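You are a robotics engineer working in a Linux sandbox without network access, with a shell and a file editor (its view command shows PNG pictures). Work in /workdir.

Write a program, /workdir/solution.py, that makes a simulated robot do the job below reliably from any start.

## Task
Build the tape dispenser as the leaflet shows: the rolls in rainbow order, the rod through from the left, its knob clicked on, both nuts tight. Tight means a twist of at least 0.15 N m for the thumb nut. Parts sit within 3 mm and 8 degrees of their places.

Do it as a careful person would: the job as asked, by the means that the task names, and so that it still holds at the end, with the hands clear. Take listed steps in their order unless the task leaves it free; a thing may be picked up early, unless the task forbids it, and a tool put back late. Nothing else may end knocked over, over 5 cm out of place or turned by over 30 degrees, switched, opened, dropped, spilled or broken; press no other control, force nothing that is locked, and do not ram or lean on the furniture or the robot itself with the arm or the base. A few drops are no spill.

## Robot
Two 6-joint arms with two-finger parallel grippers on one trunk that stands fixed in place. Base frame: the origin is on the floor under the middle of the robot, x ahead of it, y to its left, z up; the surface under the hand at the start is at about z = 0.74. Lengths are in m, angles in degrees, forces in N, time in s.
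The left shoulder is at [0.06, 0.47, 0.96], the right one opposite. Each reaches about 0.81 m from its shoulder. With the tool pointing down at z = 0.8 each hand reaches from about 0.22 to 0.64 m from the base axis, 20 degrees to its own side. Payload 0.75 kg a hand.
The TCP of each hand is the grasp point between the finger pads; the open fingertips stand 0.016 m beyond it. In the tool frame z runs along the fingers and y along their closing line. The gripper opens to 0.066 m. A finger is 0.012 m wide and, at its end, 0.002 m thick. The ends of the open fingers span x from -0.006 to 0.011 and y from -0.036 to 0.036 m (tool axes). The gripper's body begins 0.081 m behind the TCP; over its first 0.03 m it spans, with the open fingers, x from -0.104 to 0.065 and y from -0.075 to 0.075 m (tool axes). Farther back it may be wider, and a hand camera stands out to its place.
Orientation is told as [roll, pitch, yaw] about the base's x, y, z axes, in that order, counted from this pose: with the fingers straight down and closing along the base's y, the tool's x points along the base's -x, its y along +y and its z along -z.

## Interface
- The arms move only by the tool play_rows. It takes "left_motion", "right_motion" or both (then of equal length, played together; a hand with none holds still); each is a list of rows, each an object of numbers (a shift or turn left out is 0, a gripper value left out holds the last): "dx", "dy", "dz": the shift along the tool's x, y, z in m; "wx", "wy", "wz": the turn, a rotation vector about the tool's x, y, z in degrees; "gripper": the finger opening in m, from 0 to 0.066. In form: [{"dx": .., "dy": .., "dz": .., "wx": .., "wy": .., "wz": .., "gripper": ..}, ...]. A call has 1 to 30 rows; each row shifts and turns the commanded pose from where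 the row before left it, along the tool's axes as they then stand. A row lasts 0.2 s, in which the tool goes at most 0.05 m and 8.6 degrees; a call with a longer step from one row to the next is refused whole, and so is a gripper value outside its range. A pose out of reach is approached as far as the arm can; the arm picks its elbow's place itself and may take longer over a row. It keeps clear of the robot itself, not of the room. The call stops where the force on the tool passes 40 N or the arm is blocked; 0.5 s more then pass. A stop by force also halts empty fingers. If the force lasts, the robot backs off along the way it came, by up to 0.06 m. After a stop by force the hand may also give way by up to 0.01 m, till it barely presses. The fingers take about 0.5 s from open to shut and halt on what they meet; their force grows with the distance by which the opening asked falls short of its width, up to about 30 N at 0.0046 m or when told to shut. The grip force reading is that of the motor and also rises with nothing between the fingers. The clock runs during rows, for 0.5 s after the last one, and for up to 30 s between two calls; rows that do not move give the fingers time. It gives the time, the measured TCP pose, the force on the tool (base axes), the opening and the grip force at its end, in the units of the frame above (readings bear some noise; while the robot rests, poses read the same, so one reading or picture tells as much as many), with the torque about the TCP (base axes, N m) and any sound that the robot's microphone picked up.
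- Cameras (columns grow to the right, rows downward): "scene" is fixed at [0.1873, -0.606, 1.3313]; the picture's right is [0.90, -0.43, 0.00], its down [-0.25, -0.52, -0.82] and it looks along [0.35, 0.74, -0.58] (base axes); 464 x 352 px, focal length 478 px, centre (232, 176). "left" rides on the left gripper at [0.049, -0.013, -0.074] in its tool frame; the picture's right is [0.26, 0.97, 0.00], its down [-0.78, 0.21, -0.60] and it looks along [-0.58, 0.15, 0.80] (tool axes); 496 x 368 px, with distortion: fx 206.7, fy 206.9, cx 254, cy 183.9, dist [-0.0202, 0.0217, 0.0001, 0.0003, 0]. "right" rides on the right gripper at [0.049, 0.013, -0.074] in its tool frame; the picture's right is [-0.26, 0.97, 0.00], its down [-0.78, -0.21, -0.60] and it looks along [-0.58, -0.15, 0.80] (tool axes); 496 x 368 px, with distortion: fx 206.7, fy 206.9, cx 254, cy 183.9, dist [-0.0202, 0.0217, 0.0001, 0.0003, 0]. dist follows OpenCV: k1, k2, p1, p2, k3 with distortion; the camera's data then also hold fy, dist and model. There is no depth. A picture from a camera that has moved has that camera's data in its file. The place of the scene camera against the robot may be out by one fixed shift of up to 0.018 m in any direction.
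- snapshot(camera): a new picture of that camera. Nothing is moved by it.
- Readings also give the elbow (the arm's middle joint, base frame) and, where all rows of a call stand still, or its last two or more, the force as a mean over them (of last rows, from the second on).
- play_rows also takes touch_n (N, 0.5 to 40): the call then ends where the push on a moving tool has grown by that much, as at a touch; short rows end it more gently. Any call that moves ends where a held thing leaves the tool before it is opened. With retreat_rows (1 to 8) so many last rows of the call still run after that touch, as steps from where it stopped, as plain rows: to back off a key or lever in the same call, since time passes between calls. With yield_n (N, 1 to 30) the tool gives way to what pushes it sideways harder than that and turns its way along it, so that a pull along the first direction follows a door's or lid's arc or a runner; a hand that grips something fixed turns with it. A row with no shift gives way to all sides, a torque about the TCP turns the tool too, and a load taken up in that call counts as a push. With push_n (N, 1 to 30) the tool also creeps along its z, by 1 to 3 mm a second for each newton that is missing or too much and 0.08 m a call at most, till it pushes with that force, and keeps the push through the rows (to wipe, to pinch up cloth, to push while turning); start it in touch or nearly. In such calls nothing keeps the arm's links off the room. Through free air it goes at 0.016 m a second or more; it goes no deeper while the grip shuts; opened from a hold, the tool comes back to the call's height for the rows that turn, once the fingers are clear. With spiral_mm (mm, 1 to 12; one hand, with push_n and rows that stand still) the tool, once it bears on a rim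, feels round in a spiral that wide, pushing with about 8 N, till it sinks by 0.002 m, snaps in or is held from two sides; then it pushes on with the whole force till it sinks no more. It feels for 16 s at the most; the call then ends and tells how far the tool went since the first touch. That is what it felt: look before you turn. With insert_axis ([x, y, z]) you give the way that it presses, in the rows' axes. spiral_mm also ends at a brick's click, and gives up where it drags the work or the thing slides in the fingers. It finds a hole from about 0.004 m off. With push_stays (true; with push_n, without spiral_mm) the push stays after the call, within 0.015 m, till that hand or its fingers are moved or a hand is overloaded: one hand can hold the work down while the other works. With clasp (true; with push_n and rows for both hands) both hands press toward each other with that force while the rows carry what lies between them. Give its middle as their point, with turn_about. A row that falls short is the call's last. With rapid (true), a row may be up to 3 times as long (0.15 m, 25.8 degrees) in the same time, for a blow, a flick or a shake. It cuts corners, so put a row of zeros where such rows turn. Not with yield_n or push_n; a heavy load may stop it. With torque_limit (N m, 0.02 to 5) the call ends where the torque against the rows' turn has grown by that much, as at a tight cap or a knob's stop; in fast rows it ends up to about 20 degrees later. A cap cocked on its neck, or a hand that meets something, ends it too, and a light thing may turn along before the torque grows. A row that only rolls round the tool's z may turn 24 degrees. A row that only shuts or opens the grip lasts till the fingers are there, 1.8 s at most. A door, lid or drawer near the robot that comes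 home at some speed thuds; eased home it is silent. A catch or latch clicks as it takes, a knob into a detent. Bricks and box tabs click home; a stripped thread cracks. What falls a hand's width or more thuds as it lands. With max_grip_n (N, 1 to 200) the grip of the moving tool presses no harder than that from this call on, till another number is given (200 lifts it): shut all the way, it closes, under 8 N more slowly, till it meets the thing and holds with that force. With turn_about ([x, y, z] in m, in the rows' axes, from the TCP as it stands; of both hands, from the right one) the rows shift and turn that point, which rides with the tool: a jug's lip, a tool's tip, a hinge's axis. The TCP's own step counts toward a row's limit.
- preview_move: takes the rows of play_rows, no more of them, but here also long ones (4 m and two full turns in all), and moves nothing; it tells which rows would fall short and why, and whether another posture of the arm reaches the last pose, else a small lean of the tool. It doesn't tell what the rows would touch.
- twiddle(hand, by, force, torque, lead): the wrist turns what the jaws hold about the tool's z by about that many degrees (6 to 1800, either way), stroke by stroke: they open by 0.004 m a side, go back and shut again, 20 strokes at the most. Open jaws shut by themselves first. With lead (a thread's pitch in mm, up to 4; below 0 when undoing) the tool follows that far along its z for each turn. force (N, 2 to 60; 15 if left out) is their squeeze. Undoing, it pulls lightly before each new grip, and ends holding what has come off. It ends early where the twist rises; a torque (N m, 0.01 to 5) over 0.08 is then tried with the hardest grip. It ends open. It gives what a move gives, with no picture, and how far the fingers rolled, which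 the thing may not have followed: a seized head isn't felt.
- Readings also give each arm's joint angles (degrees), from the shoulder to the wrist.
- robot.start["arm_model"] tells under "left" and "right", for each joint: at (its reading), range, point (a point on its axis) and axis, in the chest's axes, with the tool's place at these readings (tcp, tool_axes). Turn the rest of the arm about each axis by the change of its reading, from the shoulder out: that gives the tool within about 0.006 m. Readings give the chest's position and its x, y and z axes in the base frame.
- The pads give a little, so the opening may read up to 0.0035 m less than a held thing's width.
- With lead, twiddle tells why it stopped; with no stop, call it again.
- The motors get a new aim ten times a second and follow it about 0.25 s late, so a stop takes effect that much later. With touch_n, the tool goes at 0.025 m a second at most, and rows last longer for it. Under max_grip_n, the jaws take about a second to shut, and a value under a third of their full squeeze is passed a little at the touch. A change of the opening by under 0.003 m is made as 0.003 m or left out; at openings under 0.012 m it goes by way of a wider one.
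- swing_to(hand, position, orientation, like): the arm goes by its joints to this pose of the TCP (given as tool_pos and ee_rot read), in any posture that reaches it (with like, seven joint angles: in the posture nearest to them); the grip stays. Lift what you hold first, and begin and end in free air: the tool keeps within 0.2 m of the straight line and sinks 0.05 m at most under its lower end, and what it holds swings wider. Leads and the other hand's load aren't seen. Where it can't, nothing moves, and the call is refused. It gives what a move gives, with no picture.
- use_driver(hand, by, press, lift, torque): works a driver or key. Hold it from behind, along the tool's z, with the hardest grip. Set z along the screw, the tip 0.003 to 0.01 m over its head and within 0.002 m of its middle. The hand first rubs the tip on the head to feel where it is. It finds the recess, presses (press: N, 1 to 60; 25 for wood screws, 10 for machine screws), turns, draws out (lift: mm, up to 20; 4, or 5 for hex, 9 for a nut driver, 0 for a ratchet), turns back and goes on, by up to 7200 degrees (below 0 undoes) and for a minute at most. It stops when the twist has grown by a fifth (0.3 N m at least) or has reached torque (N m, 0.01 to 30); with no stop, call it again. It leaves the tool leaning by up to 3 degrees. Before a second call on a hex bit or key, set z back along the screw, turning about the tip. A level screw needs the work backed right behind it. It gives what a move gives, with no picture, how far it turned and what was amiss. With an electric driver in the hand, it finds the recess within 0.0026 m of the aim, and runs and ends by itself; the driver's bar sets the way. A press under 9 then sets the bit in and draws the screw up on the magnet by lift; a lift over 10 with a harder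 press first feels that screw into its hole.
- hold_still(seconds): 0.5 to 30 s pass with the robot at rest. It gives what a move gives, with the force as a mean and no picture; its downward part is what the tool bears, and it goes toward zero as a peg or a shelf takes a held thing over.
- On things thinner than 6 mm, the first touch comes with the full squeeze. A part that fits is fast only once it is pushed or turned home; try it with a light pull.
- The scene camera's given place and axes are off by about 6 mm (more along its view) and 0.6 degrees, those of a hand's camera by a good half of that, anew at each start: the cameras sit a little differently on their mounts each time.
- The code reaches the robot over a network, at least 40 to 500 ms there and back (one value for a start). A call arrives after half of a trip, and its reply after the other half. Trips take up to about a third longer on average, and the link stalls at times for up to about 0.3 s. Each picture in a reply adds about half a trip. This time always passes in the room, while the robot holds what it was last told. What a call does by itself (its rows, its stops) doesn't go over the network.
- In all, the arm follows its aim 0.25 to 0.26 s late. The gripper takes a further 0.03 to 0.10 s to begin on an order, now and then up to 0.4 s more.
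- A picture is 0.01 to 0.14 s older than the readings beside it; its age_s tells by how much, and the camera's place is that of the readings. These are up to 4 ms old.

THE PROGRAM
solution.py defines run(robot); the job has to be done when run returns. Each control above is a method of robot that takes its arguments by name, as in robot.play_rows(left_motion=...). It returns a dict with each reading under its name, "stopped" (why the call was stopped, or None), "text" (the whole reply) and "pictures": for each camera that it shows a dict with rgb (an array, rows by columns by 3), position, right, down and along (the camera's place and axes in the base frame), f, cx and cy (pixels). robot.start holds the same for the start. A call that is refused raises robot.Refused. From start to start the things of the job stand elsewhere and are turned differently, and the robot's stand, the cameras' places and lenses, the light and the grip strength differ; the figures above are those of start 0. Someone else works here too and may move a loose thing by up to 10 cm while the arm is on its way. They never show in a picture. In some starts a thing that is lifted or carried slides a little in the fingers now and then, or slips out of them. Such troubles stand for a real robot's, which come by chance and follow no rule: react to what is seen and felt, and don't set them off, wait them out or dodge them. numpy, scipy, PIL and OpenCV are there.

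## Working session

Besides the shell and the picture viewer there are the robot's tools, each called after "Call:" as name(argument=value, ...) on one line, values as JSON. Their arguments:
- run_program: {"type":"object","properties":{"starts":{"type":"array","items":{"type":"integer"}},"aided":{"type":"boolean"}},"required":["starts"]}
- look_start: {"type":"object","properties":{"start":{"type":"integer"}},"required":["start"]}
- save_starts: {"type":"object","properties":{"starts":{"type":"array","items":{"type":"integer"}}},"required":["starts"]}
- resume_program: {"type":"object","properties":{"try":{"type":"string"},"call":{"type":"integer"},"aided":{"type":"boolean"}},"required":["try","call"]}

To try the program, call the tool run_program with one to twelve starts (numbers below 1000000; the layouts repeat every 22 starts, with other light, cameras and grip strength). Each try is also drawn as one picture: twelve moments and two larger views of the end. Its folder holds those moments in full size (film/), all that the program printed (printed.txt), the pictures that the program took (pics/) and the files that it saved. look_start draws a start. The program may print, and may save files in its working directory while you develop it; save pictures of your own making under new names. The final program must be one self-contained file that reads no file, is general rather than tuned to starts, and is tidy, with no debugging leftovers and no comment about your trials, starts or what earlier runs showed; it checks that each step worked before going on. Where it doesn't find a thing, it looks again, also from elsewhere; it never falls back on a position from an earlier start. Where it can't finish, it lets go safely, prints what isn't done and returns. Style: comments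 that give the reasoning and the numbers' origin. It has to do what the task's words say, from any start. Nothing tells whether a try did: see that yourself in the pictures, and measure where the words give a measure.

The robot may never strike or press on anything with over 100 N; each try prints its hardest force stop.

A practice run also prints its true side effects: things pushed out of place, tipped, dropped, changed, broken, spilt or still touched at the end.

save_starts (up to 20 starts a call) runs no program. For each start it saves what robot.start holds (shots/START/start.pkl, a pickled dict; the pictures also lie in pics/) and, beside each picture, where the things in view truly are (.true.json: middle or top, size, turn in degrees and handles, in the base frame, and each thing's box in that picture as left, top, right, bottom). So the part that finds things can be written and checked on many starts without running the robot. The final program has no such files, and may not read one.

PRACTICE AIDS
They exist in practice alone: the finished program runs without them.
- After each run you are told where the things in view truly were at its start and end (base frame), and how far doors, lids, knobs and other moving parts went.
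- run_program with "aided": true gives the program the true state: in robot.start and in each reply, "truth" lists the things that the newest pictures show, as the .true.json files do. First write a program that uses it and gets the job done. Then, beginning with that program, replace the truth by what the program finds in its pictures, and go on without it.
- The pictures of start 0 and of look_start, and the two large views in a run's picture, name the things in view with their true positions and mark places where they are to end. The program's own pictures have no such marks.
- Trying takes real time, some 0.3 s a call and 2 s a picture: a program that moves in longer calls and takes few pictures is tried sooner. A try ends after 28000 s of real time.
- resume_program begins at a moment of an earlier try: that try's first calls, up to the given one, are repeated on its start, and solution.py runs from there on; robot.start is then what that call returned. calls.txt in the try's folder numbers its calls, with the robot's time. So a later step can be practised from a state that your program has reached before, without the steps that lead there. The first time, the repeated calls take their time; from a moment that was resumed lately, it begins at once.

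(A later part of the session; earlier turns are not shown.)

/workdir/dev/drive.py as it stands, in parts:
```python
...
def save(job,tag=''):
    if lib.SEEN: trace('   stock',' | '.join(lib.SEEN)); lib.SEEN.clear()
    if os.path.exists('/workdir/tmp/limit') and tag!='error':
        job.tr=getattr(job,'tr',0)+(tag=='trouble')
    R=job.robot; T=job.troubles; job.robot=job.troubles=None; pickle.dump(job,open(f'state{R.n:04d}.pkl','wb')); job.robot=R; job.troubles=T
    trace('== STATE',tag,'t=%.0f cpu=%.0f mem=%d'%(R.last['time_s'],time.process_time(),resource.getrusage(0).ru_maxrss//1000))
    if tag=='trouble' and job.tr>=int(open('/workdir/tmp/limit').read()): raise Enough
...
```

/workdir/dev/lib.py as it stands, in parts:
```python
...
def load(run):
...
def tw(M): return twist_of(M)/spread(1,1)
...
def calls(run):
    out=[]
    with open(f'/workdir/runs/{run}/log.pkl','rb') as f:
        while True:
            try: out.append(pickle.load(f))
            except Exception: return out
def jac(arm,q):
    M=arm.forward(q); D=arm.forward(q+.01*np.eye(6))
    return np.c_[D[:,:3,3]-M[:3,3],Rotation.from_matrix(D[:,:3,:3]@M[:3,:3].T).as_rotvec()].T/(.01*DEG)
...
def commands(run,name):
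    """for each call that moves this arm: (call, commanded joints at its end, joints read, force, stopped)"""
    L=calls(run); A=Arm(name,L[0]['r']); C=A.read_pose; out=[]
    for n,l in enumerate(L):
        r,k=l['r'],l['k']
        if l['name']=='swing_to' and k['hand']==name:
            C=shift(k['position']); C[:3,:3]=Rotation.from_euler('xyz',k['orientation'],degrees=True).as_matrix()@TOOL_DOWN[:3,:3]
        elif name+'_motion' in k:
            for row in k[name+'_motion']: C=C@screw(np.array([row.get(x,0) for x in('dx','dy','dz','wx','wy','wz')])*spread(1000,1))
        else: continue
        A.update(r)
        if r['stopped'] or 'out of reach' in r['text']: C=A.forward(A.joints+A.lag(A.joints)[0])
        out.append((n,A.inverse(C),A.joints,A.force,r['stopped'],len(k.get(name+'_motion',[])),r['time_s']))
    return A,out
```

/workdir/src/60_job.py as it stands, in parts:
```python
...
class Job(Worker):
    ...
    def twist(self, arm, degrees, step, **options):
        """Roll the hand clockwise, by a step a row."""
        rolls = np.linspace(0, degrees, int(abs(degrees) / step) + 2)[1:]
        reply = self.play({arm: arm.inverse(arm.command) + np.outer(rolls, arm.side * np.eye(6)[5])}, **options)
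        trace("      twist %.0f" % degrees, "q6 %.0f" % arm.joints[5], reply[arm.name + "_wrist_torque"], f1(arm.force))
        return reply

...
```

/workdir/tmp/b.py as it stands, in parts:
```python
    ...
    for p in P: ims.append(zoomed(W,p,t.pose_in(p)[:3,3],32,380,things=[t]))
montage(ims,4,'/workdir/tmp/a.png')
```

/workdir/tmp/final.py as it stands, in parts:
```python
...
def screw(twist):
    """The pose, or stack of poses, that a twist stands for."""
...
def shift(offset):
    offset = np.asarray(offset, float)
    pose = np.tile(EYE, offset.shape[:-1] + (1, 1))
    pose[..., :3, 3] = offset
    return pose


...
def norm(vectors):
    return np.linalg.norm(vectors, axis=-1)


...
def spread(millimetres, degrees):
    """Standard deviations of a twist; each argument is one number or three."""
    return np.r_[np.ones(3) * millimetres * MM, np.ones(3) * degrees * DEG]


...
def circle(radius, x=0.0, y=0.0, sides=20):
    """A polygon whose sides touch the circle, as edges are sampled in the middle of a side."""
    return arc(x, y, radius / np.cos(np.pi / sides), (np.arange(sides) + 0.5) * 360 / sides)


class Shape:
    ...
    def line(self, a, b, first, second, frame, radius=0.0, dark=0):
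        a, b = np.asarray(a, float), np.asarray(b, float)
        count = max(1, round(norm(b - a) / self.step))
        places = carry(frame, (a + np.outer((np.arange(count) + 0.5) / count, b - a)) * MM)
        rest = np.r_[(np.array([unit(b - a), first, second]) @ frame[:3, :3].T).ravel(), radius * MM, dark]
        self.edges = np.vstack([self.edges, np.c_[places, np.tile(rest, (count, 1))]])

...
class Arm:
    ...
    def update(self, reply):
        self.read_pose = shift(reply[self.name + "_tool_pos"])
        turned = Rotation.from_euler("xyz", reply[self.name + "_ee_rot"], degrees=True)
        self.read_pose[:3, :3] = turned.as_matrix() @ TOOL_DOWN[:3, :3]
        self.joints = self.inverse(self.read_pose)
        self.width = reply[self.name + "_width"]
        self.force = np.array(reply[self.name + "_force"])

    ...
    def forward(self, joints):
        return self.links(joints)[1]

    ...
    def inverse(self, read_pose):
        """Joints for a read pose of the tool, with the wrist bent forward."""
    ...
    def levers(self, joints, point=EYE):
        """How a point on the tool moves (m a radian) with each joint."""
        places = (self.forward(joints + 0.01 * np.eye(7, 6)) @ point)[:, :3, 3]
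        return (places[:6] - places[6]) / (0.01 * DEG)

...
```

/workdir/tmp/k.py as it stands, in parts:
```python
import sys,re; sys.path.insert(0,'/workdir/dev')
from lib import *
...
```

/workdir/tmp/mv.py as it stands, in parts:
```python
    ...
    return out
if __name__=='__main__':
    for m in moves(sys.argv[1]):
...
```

```bash
cd /workdir && cat > tmp/dr.py <<'E'
import sys; sys.path.insert(0,'/workdir/dev')
from lib import *
def series(run,name):
    A,O=commands(run,name); L=calls(run); out=[]
    for n,c,q,f,s,rows,t in O:
        tau=jac(A,q).T@np.r_[f,L[n]['r'][name+'_wrist_torque']]
        out.append(np.r_[n,t,rows,c,q,tau,A.lag(q)[0]])
    return A,np.array(out)
if __name__=='__main__':
    im=np.full((900,1500,3),255,'u1')
    for k,(run,name) in enumerate([('019_start25','left'),('019_start26','left'),('019_start26','right')]):
        A,S=series(run,name); c,q,tau,sag=S[:,3:9],S[:,9:15],S[:,15:21],S[:,21:27]
        real=q+sag-tau/STIFFNESS
        D=np.array([np.r_[(A.forward(a)-A.forward(b))[:3,3]/MM,tw(A.forward(a)@inv(A.forward(b)))[3:]] for a,b in zip(c,real)])
        y0=150+300*k
        for g in range(-15,16,5): cv2.line(im,(0,y0-g*9),(1500,y0-g*9),(200,200,200) if g else (0,0,0))
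        for n in range(0,1250,100): cv2.putText(im,str(n),(int(n*1.2),y0+140),0,.4,(0,0,0))
        for j,col in enumerate([(0,0,255),(0,160,0),(255,0,0)]):
            for n,v in zip(S[:,0],D[:,j]): cv2.circle(im,(int(n*1.2),int(y0-v*9)),2,col,-1)
    cv2.imwrite('/workdir/tmp/a.png',im)
E
python tmp/dr.py
```

```text
(no output)
```

View /workdir/tmp/a.png

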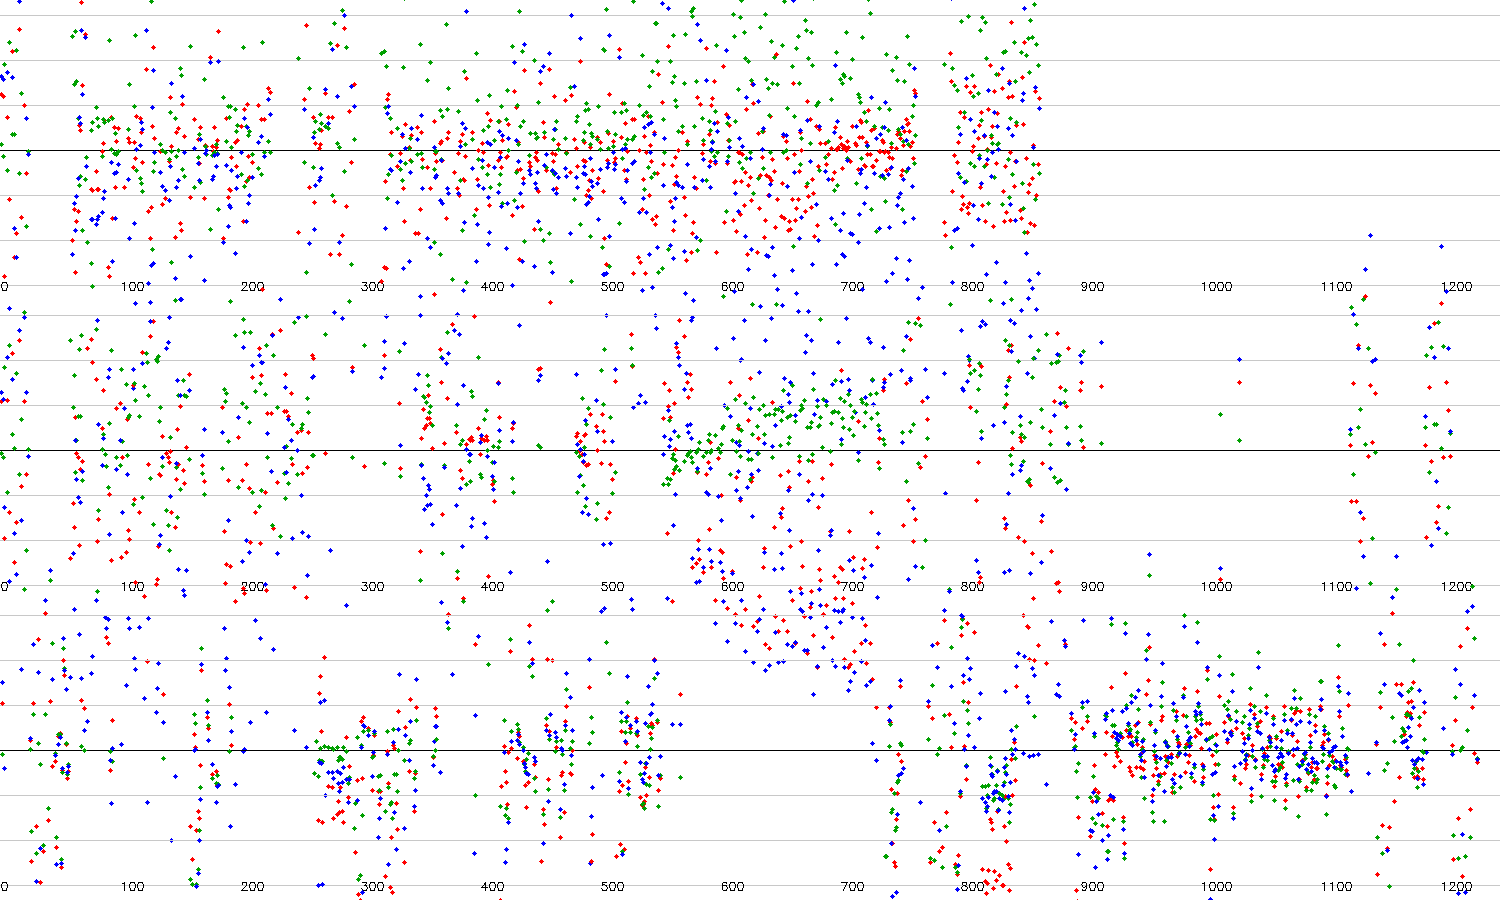

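```bash
cd /workdir && cat > tmp/dr2.py <<'E'
import sys; sys.path.insert(0,'/workdir/tmp')
from dr import *
items=[a.split(':') for a in sys.argv[1:]]
im=np.full((160*len(items),1500,3),255,'u1')
for k,(run,name) in enumerate(items):
    A,S=series('019_start'+run,name); c,q,tau,sag=S[:,3:9],S[:,9:15],S[:,15:21],S[:,21:27]
    D=c-q-sag; y0=80+160*k
    for g in range(-2,3): cv2.line(im,(0,y0-g*25),(1500,y0-g*25),(200,200,200) if g else (0,0,0))
    for n in range(0,1250,100): cv2.putText(im,str(n) if n else run+name,(int(n*1.2),y0+70),0,.4,(0,0,0))
    for n in S[S[:,2]==0,0]: cv2.line(im,(int(n*1.2),y0-60),(int(n*1.2),y0+60),(0,0,0))
    for j,col in {0:(0,0,255),2:(0,160,0),4:(255,0,0),5:(0,180,255)}.items():
        for n,v in zip(S[:,0],D[:,j]): cv2.circle(im,(int(n*1.2),int(y0-np.clip(v,-3,3)*25)),1,col,-1)
cv2.imwrite('/workdir/tmp/a.png',im)
E
python tmp/dr2.py 25:left 26:left 26:right 27:left 27:right 38:left 38:right
```

```text
(no output)
```

View /workdir/tmp/a.png

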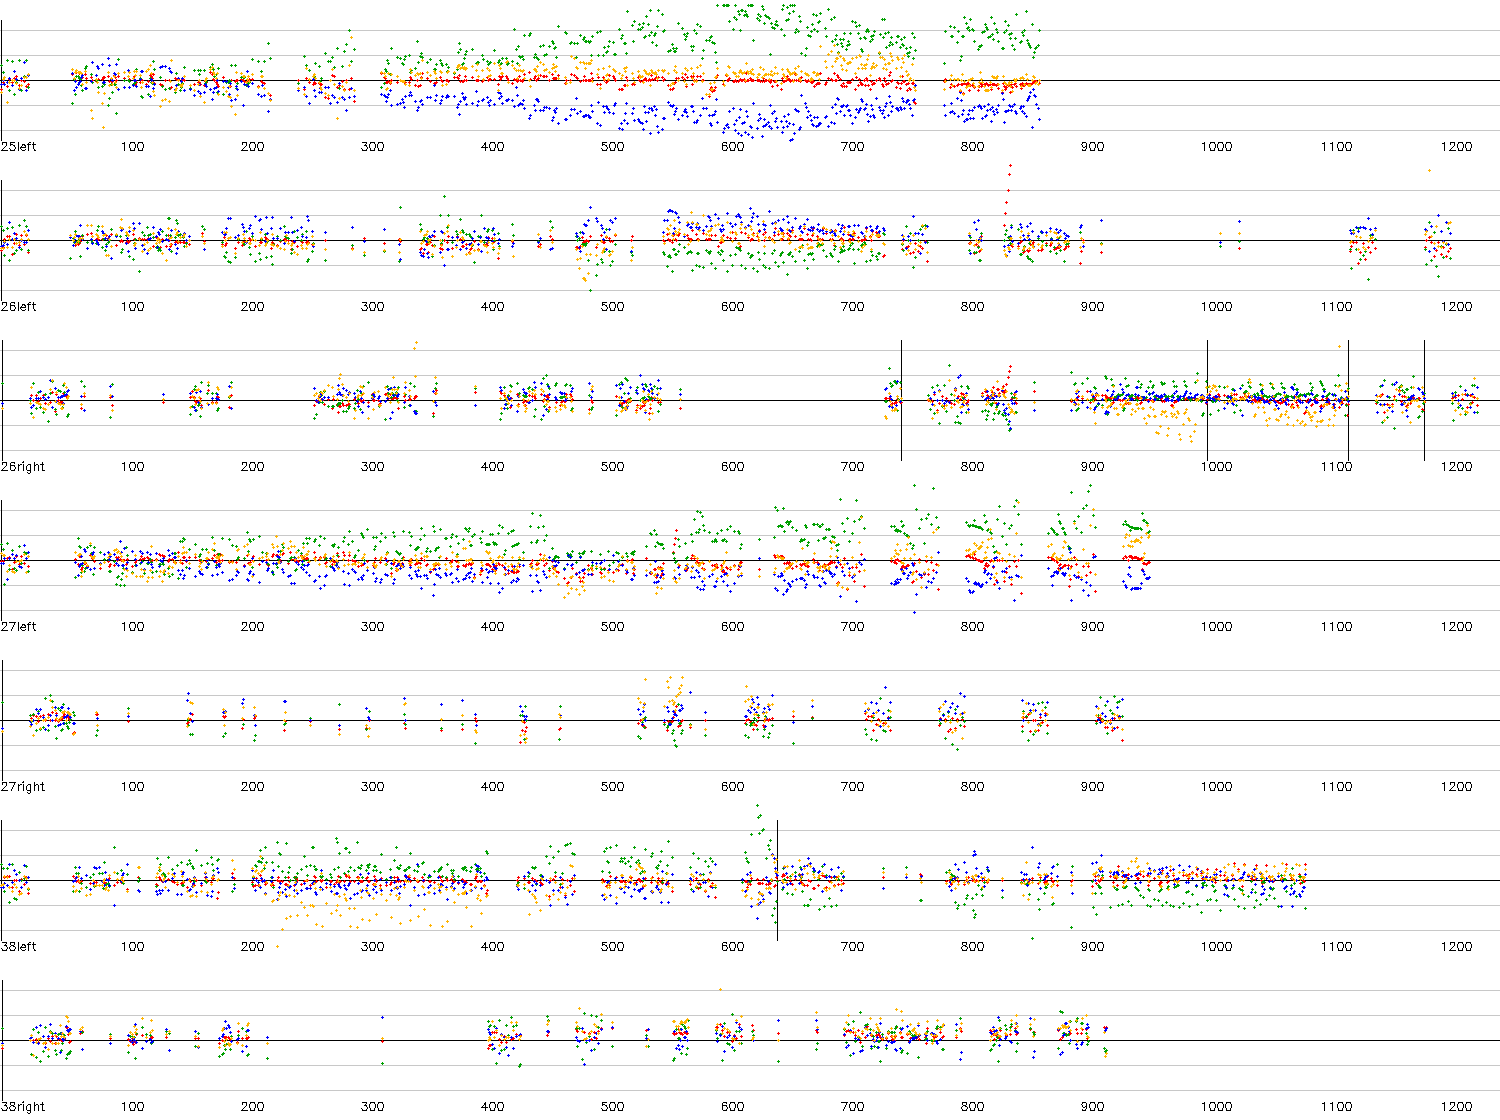

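```bash
cd /workdir && cat > tmp/dr3.py <<'E'
import sys; sys.path.insert(0,'/workdir/dev')
from lib import *
def test(run,name,f,g=lambda C:C):
    L=LL[run]; A=Arm(name,L[0]['r']); C=A.read_pose; out=[]
    for n,l in enumerate(L):
        r,k=l['r'],l['k']
        if l['name']=='swing_to' and k['hand']==name:
            C=shift(k['position']); C[:3,:3]=Rotation.from_euler('xyz',k['orientation'],degrees=True).as_matrix()@TOOL_DOWN[:3,:3]
        elif name+'_motion' in k:
            R=f(np.array([[row.get(x,0) for x in('dx','dy','dz','wx','wy','wz')] for row in k[name+'_motion']],float))
            for M in screw(R*spread(1000,1)): C=C@M
            C=g(C)
        else: continue
        A.update(r)
        if r['stopped'] or 'out of reach' in r['text']: C=A.forward(A.joints+A.lag(A.joints)[0])
        if (run,name,n) not in SAG: SAG[run,name,n]=A.lag(A.joints)[0]
        out.append(A.inverse(C)-A.joints-SAG[run,name,n])
    return np.abs(np.array(out)).mean(0)
SAG={}
items=[('019_start25','left'),('019_start27','left'),('019_start38','left')]
LL={r:calls(r) for r,_ in items}
H={'none':lambda R:R}
for a in (4,5): H['shift round %d'%a]=lambda R,a=a:np.c_[R[:,:3].round(a),R[:,3:]]
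for a in (1,2): H['turn round %d'%a]=lambda R,a=a:np.c_[R[:,:3],R[:,3:].round(a)]
for a in (1e-4,5e-4): H['shift min %g'%a]=lambda R,a=a:np.c_[R[:,:3]*(norm(R[:,:3])>a)[:,None],R[:,3:]]
for a in (.01,.057): H['turn min %g'%a]=lambda R,a=a:np.c_[R[:,:3],R[:,3:]*(norm(R[:,3:])>a)[:,None]]
for nm,f in H.items(): print('%-18s'%nm,*[test(*i,f) for i in items])
E
python tmp/dr3.py
```

```text
none               [ 0.14  0.70  1.34  0.26  1.02  0.35] [ 0.23  0.75  0.82  0.24  0.55  0.37] [ 0.13  0.98  0.56  0.31  0.32  0.39]
shift round 4      [ 0.11  0.89  0.42  0.25  0.39  0.36] [ 0.14  0.75  0.35  0.25  0.26  0.34] [ 0.12  0.97  0.40  0.26  0.29  0.30]
shift round 5      [ 0.13  0.70  1.38  0.26  1.03  0.35] [ 0.23  0.75  0.78  0.24  0.53  0.36] [ 0.13  0.97  0.56  0.31  0.32  0.39]
turn round 1       [ 0.69  2.20  1.82  1.55  2.62  0.90] [  1.62   2.42   2.99   2.49   3.33  14.20] [ 0.23  1.04  1.23  0.61  0.81  0.82]
turn round 2       [ 0.14  0.73  1.12  0.17  0.66  0.24] [ 0.24  0.78  0.79  0.20  0.52  0.38] [ 0.12  1.01  0.63  0.23  0.36  0.37]
shift min 0.0001   [ 0.14  0.70  1.34  0.26  1.02  0.35] [ 0.23  0.75  0.82  0.24  0.55  0.37] [ 0.13  0.97  0.56  0.31  0.32  0.39]
shift min 0.0005   [ 0.12  0.80  1.95  0.27  1.33  0.41] [ 0.21  0.81  0.60  0.25  0.58  0.42] [ 0.21  0.88  0.78  0.32  0.39  0.45]
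turn min 0.01      [ 0.17  0.69  1.20  0.19  0.82  0.29] [ 0.37  0.73  0.89  0.34  0.68  0.75] [ 0.13  1.00  0.59  0.28  0.33  0.42]
turn min 0.057     [ 0.21  1.03  0.39  0.40  0.43  0.36] [ 0.85  1.41  1.10  1.22  1.01  3.30] [ 0.18  1.01  0.59  0.44  0.38  0.65]
```

```bash
cd /workdir && python - <<'E'
import re
s=open('tmp/dr3.py').read().split("H={")[0]
exec(s)
for a,b in((4,2),(4,3)):
    print(a,b,*[test(*i,lambda R:np.c_[R[:,:3].round(a),R[:,3:].round(b)]) for i in items])
E
```

```text
4 2 [ 0.09  0.98  0.34  0.15  0.24  0.20] [ 0.13  0.78  0.36  0.18  0.24  0.24] [ 0.11  1.00  0.38  0.20  0.25  0.28]
4 3 [ 0.11  0.88  0.43  0.25  0.42  0.37] [ 0.14  0.76  0.35  0.26  0.26  0.36] [ 0.12  0.97  0.40  0.26  0.29  0.31]
```

```bash
cd /workdir
python - <<'E'
import re
s=open('dev/lib.py').read()
s=s.replace("np.array([row.get(x,0) for x in('dx','dy','dz','wx','wy','wz')])*spread(1000,1))","np.array([round(row.get(x,0),4 if x[0]=='d' else 2) for x in('dx','dy','dz','wx','wy','wz')])*spread(1000,1))")
open('dev/lib.py','w').write(s)
E
cat > tmp/dr4.py <<'E'
import sys; sys.path.insert(0,'/workdir/tmp')
from dr import *
out={}
for d in sorted(glob.glob('/workdir/runs/019_*')):
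    for name in('left','right'): out[d.split('start')[1],name]=series(d.split('/')[-1],name)
pickle.dump(out,open('/workdir/tmp/series.pkl','wb'))
E
python tmp/dr4.py; python - <<'E'
import sys; sys.path.insert(0,'/workdir/tmp')
from dr import *
D=pickle.load(open('tmp/series.pkl','rb'))
im=np.full((900,1500,3),255,'u1')
A,S=D['25','left']; c,q,tau,sag=S[:,3:9],S[:,9:15],S[:,15:21],S[:,21:27]
for j in range(6):
    x0,y0=250+500*(j%3),225+450*(j//3); e=(c-q-sag)[:,j]; sx=200/np.percentile(abs(e),97); sy=180/np.percentile(abs(tau[:,j]),97)
    cv2.line(im,(x0-230,y0),(x0+230,y0),0); cv2.line(im,(x0,y0-210),(x0,y0+210),0); cv2.putText(im,'%.2f deg %.2f Nm'%(200/sx,180/sy),(x0+50,y0-190),0,.5,0)
    for a,b in zip(e,tau[:,j]): cv2.circle(im,(int(x0+np.clip(a*sx,-240,240)),int(y0-np.clip(b*sy,-220,220))),2,(255,0,0),-1)
cv2.imwrite('tmp/a.png',im)
E
```

```text
(no output)
```

View /workdir/tmp/a.png

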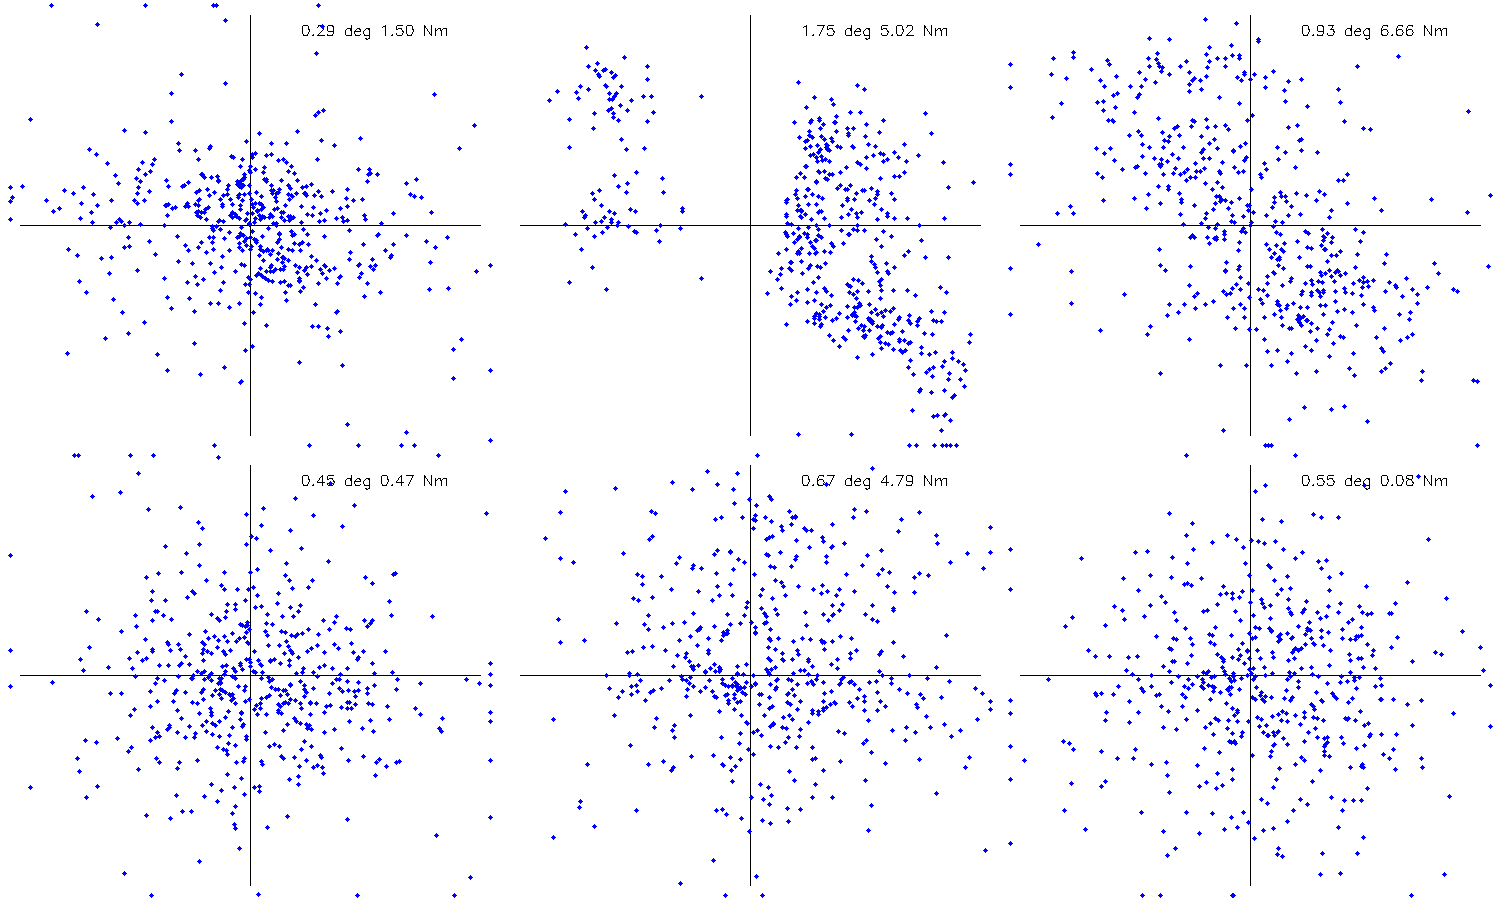

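```bash
cd /workdir && cat > tmp/dr5.py <<'E'
import sys; sys.path.insert(0,'/workdir/dev')
from lib import *
out={}
for d in sorted(glob.glob('/workdir/runs/019_*')):
  L=calls(d.split('/')[-1])
  for name in('left','right'):
    A=Arm(name,L[0]['r']); C=A.read_pose; ok=False; rows=[]
    for n,l in enumerate(L):
        r,k=l['r'],l['k']; q0=A.joints
        if 'left_tool_pos' in r: A.update(r)
        if l['name']=='swing_to' and k['hand']==name:
            C=shift(k['position']); C[:3,:3]=Rotation.from_euler('xyz',k['orientation'],degrees=True).as_matrix()@TOOL_DOWN[:3,:3]; ok=True; continue
        if name+'_motion' not in k: continue
        Cs=[C]
        for row in k[name+'_motion']: C=C@screw(np.array([round(row.get(x,0),4 if x[0]=='d' else 2) for x in('dx','dy','dz','wx','wy','wz')])*spread(1000,1)); Cs.append(C)
        if r['stopped'] or 'out of reach' in r['text']: ok=False
        if ok: rows.append(dict(n=n,c=A.inverse(np.array(Cs)),q0=q0,q=A.joints,lever=-A.levers(A.joints)[:,2],z=A.read_pose[2,3],w=A.width,lag=A.lag(A.joints),t=r['time_s']))
    out[d.split('start')[1],name]=rows
pickle.dump(out,open('/workdir/tmp/series.pkl','wb'))
E
python tmp/dr5.py; python - <<'E'
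import sys; sys.path.insert(0,'/workdir/dev')
from lib import *
from scipy.optimize import least_squares
D=pickle.load(open('tmp/series.pkl','rb'))
def data(rows,j):
    X_=[];y=[]
    for r in rows:
        c=r['c'][:,j]; dq=r['q'][j]-r['q0'][j]
        if len(c)<4 or abs(dq)<.1: continue
        s=np.sign(dq)
        if s*c[-1]<(s*c).max()-.03: continue
        X_.append([1,r['lever'][j],s,s*abs(r['lever'][j]),abs(dq),len(c)-1,r['z'],r['lag'][0][j]+s*r['lag'][1][j]]); y.append(c[-1]-r['q'][j])
    return np.array(X_),np.array(y)
mad=lambda e:1.48*np.median(abs(e))
for j in range(6):
    X_,y=data(sum(D.values(),[]),j)
    p=least_squares(lambda p:X_[:,:4]@p-y,np.zeros(4),loss='soft_l1',f_scale=.1).x
    e=y-X_[:,:4]@p
    print('joint',j,len(y),'fit',p,'mad %.3f'%mad(e),'old %.3f'%mad(y-X_[:,7]),'signed resid by size',[ '%.2f'%np.median((e*X_[:,2])[(X_[:,4]>a)&(X_[:,4]<b)]) for a,b in((.1,.3),(.3,1),(1,3),(3,10),(10,300))])
    P=[];E=[]
    for key,rows in D.items():
        X1,y1=data(rows,j)
        if len(y1)>60:
            e=y1-X1[:,:4]@p; B=np.c_[X1[:,0],X1[:,2]]
            u=least_squares(lambda u:B@u-e,np.zeros(2),loss='soft_l1',f_scale=.1).x; P.append(u); E.extend(e-B@u)
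    print('   per arm sd of sag, friction',np.std(P,0),'mad then %.3f'%mad(np.array(E)))
E
```

```text
joint 0 3919 fit [ 0.00 -0.98  0.14  0.00] mad 0.111 old 0.110 signed resid by size ['-0.03', '-0.01', '0.02', '0.02', '0.01']
   per arm sd of sag, friction [ 0.02  0.03] mad then 0.108
joint 1 4295 fit [ 0.02 -2.80  0.21  1.80] mad 0.202 old 0.232 signed resid by size ['-0.06', '0.09', '-0.02', '0.03', '-0.03']
   per arm sd of sag, friction [ 0.05  0.07] mad then 0.192
joint 2 4650 fit [-0.22 -0.39  0.45 -0.19] mad 0.265 old 0.271 signed resid by size ['-0.12', '-0.09', '-0.02', '0.04', '0.08']
   per arm sd of sag, friction [ 0.03  0.06] mad then 0.255
joint 3 5019 fit [ 0.02 -2.22  0.08  0.82] mad 0.200 old 0.208 signed resid by size ['-0.01', '-0.05', '-0.02', '-0.01', '0.05']
   per arm sd of sag, friction [ 0.05  0.02] mad then 0.197
joint 4 5267 fit [-0.01 -1.08  0.19  0.56] mad 0.239 old 0.268 signed resid by size ['-0.05', '-0.02', '-0.03', '0.01', '0.03']
   per arm sd of sag, friction [ 0.03  0.03] mad then 0.238
joint 5 5054 fit [-0.01  0.00  0.18  0.00] mad 0.261 old 0.265 signed resid by size ['-0.04', '-0.06', '-0.04', '0.01', '0.05']
   per arm sd of sag, friction [ 0.04  0.03] mad then 0.255
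```

```bash
cd /workdir && cat > tmp/dr6.py <<'E'
import sys; sys.path.insert(0,'/workdir/dev')
from lib import *
D=pickle.load(open('/workdir/tmp/series.pkl','rb'))
PP=np.array([[0,0,.14,0],[.02,-2.8,.21,1.8],[-.22,-.39,.45,-.19],[.02,-2.22,.08,.82],[-.01,-1.08,.19,.56],[-.01,0,.18,0]])
def resid(r):
    c=r['c']; dq=r['q']-r['q0']; s=np.sign(dq)
    e=c[-1]-r['q']-(PP[:,0]+PP[:,1]*r['lever']+s*(PP[:,2]+PP[:,3]*abs(r['lever'])))
    ok=(abs(dq)>.5)&(s*c[-1]>(s*c).max(0)-.03)&(len(c)>3)
    return np.where(ok,e,np.nan)
E
python - <<'E'
import sys; sys.path.insert(0,'/workdir/tmp')
from dr6 import *
E=np.array([resid(r) for rows in D.values() for r in rows if r['z']>.83]); m=(abs(E)<1).all(1); print(m.sum(),E[m].std(0)); print(np.corrcoef(E[m].T))
F=np.linspace(.01,15,60000)
for j in range(6):
    for what in ('c','q'):
        tot=np.zeros(len(F)); N=0
        for key,rows in D.items():
            e=np.array([resid(r)[j] for r in rows]); x=np.array([r['c'][-1,j] if what=='c' else r['q'][j] for r in rows]); m=abs(e)<1
            if m.sum()<80: continue
            e=e[m]-e[m].mean(); x=x[m]; tot+=abs(np.exp(2j*np.pi*np.outer(F,x).astype('f4'))@e)**2/(e@e); N+=1
        k=tot.argmax(); print(j,what,'period %.4f power %.1f'%(1/F[k],tot[k]/N),N)
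E
```

```text
1537 [ 0.14  0.22  0.27  0.23  0.23  0.27]
[[ 1.00  0.04 -0.01 -0.29 -0.05  0.48]
 [ 0.04  1.00 -0.47  0.10  0.28 -0.09]
 [-0.01 -0.47  1.00 -0.04 -0.70  0.10]
 [-0.29  0.10 -0.04  1.00  0.01 -0.72]
 [-0.05  0.28 -0.70  0.01  1.00 -0.04]
 [ 0.48 -0.09  0.10 -0.72 -0.04  1.00]]
0 c period 88.8953 power 4.0 21
0 q period 86.9639 power 3.9 21
1 c period 100.0000 power 4.3 23
1 q period 100.0000 power 4.1 23
2 c period 100.0000 power 3.4 22
2 q period 100.0000 power 3.4 22
3 c period 6.6818 power 2.0 22
3 q period 6.6375 power 2.6 22
4 c period 0.0670 power 2.1 23
4 q period 1.7726 power 2.5 23
5 c period 13.4304 power 2.5 23
5 q period 13.3855 power 2.7 23
```

```bash
cd /workdir && python - <<'E'
import sys; sys.path.insert(0,'/workdir/tmp')
from dr6 import *
R=[]
for (s,name),rows in D.items():
    A=Arm(name,pickle.load(open(f'runs/019_start{s}/log.pkl','rb'))['r'])
    for r in rows:
        e=resid(r)
        if r['z']>.83 and (abs(e)<1).all():
            J=jac(A,r['q']); v=J@(e*DEG)/spread(1,1); C=A.forward(r['c'][-1]); Rm=C[:3,:3].T
            eu=Rotation.from_matrix((C@TOOL_DOWN)[:3,:3]).as_euler('xyz',degrees=True)
            R.append(np.r_[v,Rm@v[:3],Rm@v[3:],C[:3,3]/MM,eu,r['t'],int(s)*2+(name=='left'),r['n']])
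R=np.array(R); np.save('tmp/R.npy',R)
print(R[:,:12].std(0)); print(np.corrcoef(R[:,:6].T))
from scipy.stats import kurtosis
print(kurtosis(R[:,:6]))
F=np.linspace(.01,5,60000)
for j in range(6):
    e=R[:,j]-R[:,j].mean(); x=R[:,12+j]; tot=np.concatenate([abs(np.exp(2j*np.pi*np.outer(f,x))@e)**2/(e@e) for f in np.array_split(F,20)]); k=tot.argmax(); print(j,'period %.4f power %.1f'%(1/F[k],tot[k]))
dt=np.diff(R[:,18]); same=np.diff(R[:,19])==0
for a,b in((0,3),(3,5),(5,8),(8,30)):
    m=same&(dt>a)&(dt<b); print(a,b,m.sum(),[round(np.corrcoef(R[:-1][m,j],R[1:][m,j])[0,1],2) for j in range(6)])
E
```

```text
[ 0.85  0.87  1.52  0.18  0.21  0.16  1.04  1.05  1.26  0.19  0.20  0.17]
[[ 1.00  0.10  0.33  0.05 -0.33  0.07]
 [ 0.10  1.00  0.10  0.27 -0.13  0.28]
 [ 0.33  0.10  1.00  0.06 -0.59  0.09]
 [ 0.05  0.27  0.06  1.00 -0.08 -0.00]
 [-0.33 -0.13 -0.59 -0.08  1.00 -0.13]
 [ 0.07  0.28  0.09 -0.00 -0.13  1.00]]
[ 1.21  3.55  2.31  0.52  0.83  0.57]
0 period 6.1027 power 35.9
1 period 0.7571 power 12.6
2 period 43.5271 power 82.9
3 period 1.3130 power 43.7
4 period 12.7745 power 77.5
5 period 15.3319 power 39.1
0 3 421 [np.float64(0.12), np.float64(0.32), np.float64(0.33), np.float64(0.22), np.float64(0.44), np.float64(0.21)]
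3 5 241 [np.float64(0.15), np.float64(0.33), np.float64(0.11), np.float64(0.15), np.float64(0.24), np.float64(0.34)]
5 8 223 [np.float64(-0.06), np.float64(0.25), np.float64(0.15), np.float64(-0.15), np.float64(0.25), np.float64(0.19)]
8 30 195 [np.float64(-0.13), np.float64(0.06), np.float64(0.22), np.float64(0.12), np.float64(0.11), np.float64(0.15)]
```

```bash
cd /workdir && python - <<'E'
import sys; sys.path.insert(0,'/workdir/tmp')
from dr6 import *
R=[]
mad=lambda e:1.48*np.nanmedian(abs(e-np.nanmedian(e,0)),0)
for (s,name),rows in D.items():
    A=Arm(name,pickle.load(open(f'runs/019_start{s}/log.pkl','rb'))['r'])
    for r in rows:
        e=resid(r)
        if r['z']>.80 and len(r['c'])>3:
            C=A.forward(r['c'][-3:]); d=tw(inv(C[0])@C[2])
            R.append(np.r_[e*np.sign(r['q']-r['q0']),norm(d[:3]),norm(d[3:])])
R=np.array(R)
for a,b in((0,1),(1,2),(2,4),(4,8),(8,15),(15,100)):
    m=(R[:,6]>a)&(R[:,6]<b); print(a,b,m.sum(),mad(R[m,:6]),np.nanmedian(R[m,:6],0))
# pure rolls of the last joint: what do the other joints do?
for (s,name),rows in list(D.items()):
    if s=='26' and name=='right':
        for r in rows:
            if 915<r['n']<960: print(r['n'],len(r['c'])-1,'dc',r['c'][-1]-r['c'][0],'dq',r['q']-r['q0'],'lead',r['c'][-1]-r['q']-r['lag'][0],'%.0f'%(r['w']/MM))
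E
```

```text
0 1 763 [ 0.08  0.20  0.24  0.18  0.26  0.30] [ 0.03  0.08  0.04  0.01 -0.03  0.10]
1 2 542 [ 0.09  0.20  0.32  0.23  0.24  0.26] [ 0.01  0.08 -0.11 -0.05  0.02 -0.04]
2 4 694 [ 0.09  0.18  0.24  0.22  0.24  0.22] [ 0.01 -0.01 -0.02  0.02 -0.01 -0.01]
4 8 925 [ 0.09  0.18  0.24  0.15  0.23  0.20] [ 0.02 -0.01  0.01 -0.01 -0.01  0.01]
8 15 1050 [ 0.12  0.19  0.22  0.16  0.20  0.24] [ 0.01  0.01  0.06  0.03  0.01  0.02]
15 100 890 [ 0.12  0.25  0.30  0.25  0.25  0.28] [-0.00 -0.07  0.08  0.00  0.03  0.02]
919 28 dc [   3.88    9.41  -14.65  -14.17   22.08 -119.10] dq [   3.83    7.78  -14.32  -13.98   21.78 -118.64] lead [ 0.15  0.85 -0.33 -0.07  0.05 -0.25] 66
921 5 dc [ 0.01  2.39  1.60  0.25 -3.70 -0.00] dq [ 0.01  2.58  0.46  0.15 -3.12 -0.29] lead [ 0.14  0.67  0.80  0.03 -0.53  0.04] 33
922 5 dc [-0.07  1.43  0.46 -0.30 -1.88  0.33] dq [ 0.00  1.27  0.52 -0.36 -1.91  0.37] lead [ 0.06  0.82  0.73  0.10 -0.49 -0.00] 33
923 3 dc [ 0.01 -0.17 -1.48  0.25  1.37 -0.28] dq [ 0.00 -0.04 -0.06  0.06  0.51 -0.05] lead [ 0.07  0.69 -0.69  0.29  0.36 -0.23] 33
924 3 dc [-0.01 -0.05  0.49 -0.01 -0.92 -0.00] dq [ 0.06  0.06 -0.11 -0.04 -0.04 -0.01] lead [-0.01  0.59 -0.09  0.32 -0.51 -0.22] 33
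925 1 dc [ 0.00  0.00  0.00  0.00  0.00  0.00] dq [-0.03 -0.03  0.02  0.03 -0.22 -0.05] lead [ 0.03  0.62 -0.11  0.29 -0.29 -0.17] 23
926 4 dc [-0.04  1.00  0.74 -0.28  0.32  0.17] dq [-0.02  0.02 -0.01 -0.04 -0.10  0.11] lead [ 0.00  1.60  0.65  0.05  0.13 -0.11] 23
927 30 dc [   0.00    0.00    0.00    0.00    0.00  235.20] dq [  0.22   0.00   0.23   0.06  -0.09 234.90] lead [-0.21  1.59  0.41 -0.00  0.21  0.19] 23
928 7 dc [  0.00   0.00   0.00   0.00   0.00  54.88] dq [-0.04  0.02 -0.01  0.03 -0.11 54.41] lead [-0.17  1.58  0.42 -0.04  0.33  0.66] 23
929 4 dc [ 0.15 -1.46 -0.46  0.02 -0.30 -0.60] dq [-0.00  0.00 -0.01  0.00  0.01  0.30] lead [-0.01  0.12 -0.03 -0.02  0.02 -0.24] 23
930 1 dc [ 0.00  0.00  0.00  0.00  0.00  0.00] dq [ 0.01  0.01 -0.02  0.00  0.01  0.01] lead [-0.02  0.11 -0.01 -0.02  0.00 -0.24] 33
931 30 dc [   0.00    0.00    0.00    0.00    0.00 -234.90] dq [  -0.01   -0.04   -0.05   -0.09   -0.04 -234.74] lead [-0.01  0.15  0.04  0.07  0.05 -0.40] 33
932 7 dc [  0.00   0.00   0.00   0.00   0.00 -54.81] dq [  0.04   0.01  -0.04  -0.09  -0.09 -54.80] lead [-0.05  0.14  0.07  0.17  0.13 -0.41] 33
934 3 dc [-0.34 -0.01  0.03  0.28  0.39  0.18] dq [-0.31  0.01  0.04  0.40 -0.07 -0.25] lead [-0.08  0.12  0.06  0.05  0.59  0.02] 33
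935 3 dc [ 0.01 -0.00  0.00  0.16 -0.09 -0.16] dq [-0.02  0.03 -0.03  0.04  0.09 -0.05] lead [-0.06  0.09  0.09  0.16  0.41 -0.10] 33
936 3 dc [ 0.00 -0.01 -0.81  0.05  0.60 -0.05] dq [-0.04 -0.09 -0.21  0.06  0.71 -0.09] lead [-0.02  0.17 -0.51  0.15  0.29 -0.05] 33
937 1 dc [ 0.00  0.00  0.00  0.00  0.00  0.00] dq [-0.01 -0.02 -0.07  0.09  0.27 -0.06] lead [-0.01  0.18 -0.45  0.07  0.02  0.01] 24
938 4 dc [ 0.01  1.39  1.08 -0.04  0.04  0.13] dq [-0.01  0.09 -0.06 -0.00 -0.02 -0.01] lead [ 0.01  1.48  0.70  0.03  0.08  0.15] 24
939 30 dc [   0.00    0.00    0.00    0.00    0.00  235.20] dq [  0.20   0.03   0.29   0.05  -0.14 235.20] lead [-0.19  1.45  0.41 -0.02  0.22  0.16] 23
940 7 dc [  0.00   0.00   0.00   0.00   0.00  54.88] dq [-0.02  0.03 -0.00  0.03 -0.03 54.75] lead [-0.17  1.42  0.41 -0.04  0.25  0.28] 23
941 4 dc [ 0.15 -1.31 -0.44  0.05 -0.23 -0.08] dq [ 0.01  0.00 -0.03  0.00  0.03  0.10] lead [-0.02  0.11  0.00 -0.00 -0.01  0.10] 23
942 1 dc [ 0.00  0.00  0.00  0.00  0.00  0.00] dq [ 0.01 -0.01  0.01  0.00 -0.01  0.01] lead [-0.04  0.12 -0.01 -0.00 -0.00  0.09] 33
943 30 dc [   0.00    0.00    0.00    0.00    0.00 -234.90] dq [  -0.07   -0.02   -0.04   -0.11   -0.05 -234.59] lead [ 0.04  0.13  0.03  0.11  0.05 -0.22] 33
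944 7 dc [  0.00   0.00   0.00   0.00   0.00 -54.81] dq [  0.02   0.01  -0.01   0.08   0.05 -55.05] lead [ 0.01  0.13  0.04  0.03 -0.00  0.02] 33
946 3 dc [-0.00 -0.00  0.01 -0.45  0.00 -0.02] dq [ 0.01  0.01  0.05 -0.60 -0.20  0.08] lead [ 0.01  0.12  0.00  0.18  0.21 -0.08] 33
947 3 dc [-0.00 -0.00  0.01  0.25  0.19  0.02] dq [-0.01 -0.04  0.12  0.39 -0.09 -0.24] lead [ 0.01  0.16 -0.11  0.04  0.48  0.19] 33
948 1 dc [ 0.00  0.00  0.00  0.00  0.00  0.00] dq [-0.04 -0.01  0.02 -0.00 -0.01 -0.03] lead [ 0.05  0.17 -0.13  0.04  0.49  0.22] 23
949 4 dc [-0.06  1.40  0.78  0.00 -0.44  0.16] dq [-0.01 -0.02  0.06 -0.04 -0.13  0.32] lead [ 0.00  1.59  0.59  0.08  0.17  0.06] 23
950 30 dc [   0.00    0.00    0.00    0.00    0.00  235.20] dq [   0.17    0.06    0.23    0.36    0.06  234.67] lead [-0.17  1.52  0.36 -0.29  0.11  0.59] 22
951 7 dc [  0.00   0.00   0.00   0.00   0.00  54.88] dq [-0.03  0.08 -0.12 -0.09  0.01 54.91] lead [-0.14  1.45  0.47 -0.19  0.10  0.56] 22
952 4 dc [ 0.13 -1.36 -0.45  0.20 -0.08 -0.11] dq [ 0.02  0.01 -0.02  0.01  0.01  0.31] lead [-0.03  0.08  0.04 -0.00  0.01  0.13] 22
953 1 dc [ 0.00  0.00  0.00  0.00  0.00  0.00] dq [-0.04 -0.03  0.06  0.10 -0.09  0.01] lead [ 0.01  0.11 -0.02 -0.10  0.10  0.13] 33
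954 30 dc [   0.00    0.00    0.00    0.00    0.00 -235.20] dq [   0.06   -0.02   -0.01    0.03    0.03 -234.95] lead [-0.05  0.13 -0.00 -0.13  0.07 -0.12] 33
955 7 dc [  0.00   0.00   0.00   0.00   0.00 -54.88] dq [ -0.00   0.02  -0.01  -0.01  -0.26 -54.71] lead [-0.05  0.11  0.01 -0.12  0.34 -0.29] 33
957 3 dc [ 0.00 -1.93  1.45 -0.67 -1.44  0.40] dq [ 0.03 -0.72  1.03 -0.48 -1.03  0.05] lead [-0.07 -1.10  0.43 -0.31 -0.07  0.06] 33
958 1 dc [ 0.00  0.00  0.00  0.00  0.00  0.00] dq [-0.00 -0.14  0.23 -0.09 -0.28  0.06] lead [-0.07 -0.96  0.20 -0.22  0.21 -0.00] 24
959 4 dc [ 0.06  2.51  0.54  0.26 -0.20  0.62] dq [-0.02 -0.00  0.03 -0.00 -0.02  0.28] lead [ 0.01  1.55  0.71  0.05  0.03  0.34] 24
```

```bash
cd /workdir && python - <<'E'
import sys; sys.path.insert(0,'/workdir/dev')
from lib import *
from scipy.optimize import least_squares
D=pickle.load(open('tmp/series.pkl','rb'))
for j in range(6):
    X_=[];y=[]
    for r in sum(D.values(),[]):
        c=r['c'][:,j]; dq=r['q'][j]-r['q0'][j]; s=np.sign(dq)
        if len(c)<4 or abs(dq)<.4 or r['z']<.835 or s*c[-1]<(s*c).max()-.03: continue
        X_.append([1,r['lever'][j],s,s*abs(r['lever'][j])]); y.append(c[-1]-r['q'][j])
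    X_=np.array(X_);y=np.array(y)
    print(j,len(y),least_squares(lambda p:X_@p-y,np.zeros(4),loss='soft_l1',f_scale=.1).x,np.percentile(X_[:,1],(5,50,95)))
E
R=019 W=170 ./p 28 0 2000 | grep -n 'fetch\|Looking\|rests' | cut -d: -f2- | cut -c1-110
```

```text
0 1977 [-0.01  0.00  0.15  0.00] [-0.00  0.00  0.00]
1 2402 [ 0.08 -2.91  0.19  1.80] [ 0.24  0.46  0.68]
2 2348 [-0.31 -0.11  0.48 -0.11] [ 0.21  0.31  0.42]
3 2135 [ 0.03 -2.39  0.09  0.82] [-0.08  0.00  0.10]
4 2398 [-0.00 -1.06  0.20  0.51] [-0.07  0.01  0.13]
5 2260 [-0.02  1.08  0.20  0.00] [-0.00 -0.00  0.00]
#60 rests base [-0.2 -0.6 0.0 0.0 -0.0 0.5]
#60 fetch orange roll left 0.1 lean 0 to base [-39.0 24.0 31.0]
#87 rests orange roll [0.3 -0.3 0.2 -0.0 -0.7 -0.5]
#87 fetch green roll left 0.3 lean 0 to base [13.0 24.0 31.0]
#109 rests green roll [0.0 0.0 0.3 0.0 -0.4 0.1]
#109 fetch violet roll left 1.3 lean 20 to base [65.0 24.0 31.0]
#135 rests violet roll [0.0 0.1 0.1 -0.0 -0.4 -0.1]
#135 fetch red roll left 0.5 lean 0 to base [-65.0 24.0 31.0]
#160 rests red roll [0.0 -0.1 0.1 0.0 0.9 -0.1]
#160 fetch blue roll left 1.1 lean 20 to base [39.0 24.0 31.0]
#190 rests blue roll [0.6 -0.2 0.4 -0.0 -0.4 0.1]
#190 fetch yellow roll left 12.1 lean 52 to roll rack [0.0 0.0 28.8]
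Looking again: the jaws did not close on the yellow roll as they should
#249 fetch yellow roll right 3.6 lean 52 to base [-13.0 24.0 31.0]
#275 rests yellow roll [-0.3 -0.1 -0.1 0.0 -0.6 0.0]
#275 fetch divider left 3.7 lean 20 to base [52.0 24.0 33.0]
#307 rests divider [0.0 0.2 -0.1 -0.0 0.2 -0.4]
#307 fetch divider left 2.2 lean 10 to base [26.0 24.0 33.0]
#367 rests divider [-0.2 -0.2 -0.2 0.1 -0.2 -0.2]
#367 fetch divider left 1.1 lean 9 to base [0.0 24.0 33.0]
#395 rests divider [-0.1 0.2 -0.2 -0.0 0.3 -0.0]
#395 fetch divider left 0.8 lean 9 to base [-26.0 24.0 33.0]
#426 rests divider [-0.3 -0.1 -0.1 0.1 -0.3 -0.3]
#426 fetch divider left 0.4 lean 0 to base [-52.0 24.0 33.0]
#453 rests divider [-1.5 0.1 -0.4 -0.1 -2.9 -0.1]
#453 fetch end plate left 5.1 lean 20 to base [80.5 24.0 33.0]
#512 rests end plate [0.0 -0.1 -0.2 0.1 0.1 -0.4]
#512 fetch end plate left 0.0 lean 0 to base [-80.5 24.0 33.0]
#543 rests end plate [0.1 0.1 -0.2 -0.1 -0.1 0.3]
#543 fetch rod left 1.9 lean 28 to base [-4.0 24.0 33.0]
Looking again: the rod does not go home
#600 rests rod [-0.3 0.3 -0.0 -0.0 -0.2 -0.1]
#647 fetch rod left 0.9 lean 19 to base [-4.0 24.0 33.0]
#730 rests rod [-0.5 -0.1 -0.1 0.0 -0.6 0.4]
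#730 fetch knob left 10.5 lean 18 to None [420.0 -30.0 751.0]
#756 rests knob [-0.6 -1.2 -0.2 -0.0 -0.6 -3.1]
#756 fetch knob right 0.9 lean 14 to base [95.0 24.0 33.0]
#821 rests rod [-0.1 -0.0 -0.1 0.0 -0.9 0.1]
Looking again: the knob does not go home
#863 rests knob [-0.0 0.0 -0.0 0.0 -0.0 -0.0]
#867 rests rod [0.1 0.1 -0.0 0.0 -0.2 -1.2]
#914 fetch bar left 3.2 lean 40 to base [0.0 -42.0 34.0]
Looking again: the bar does not go home
Looking again: the base is not seen where it was expected
```

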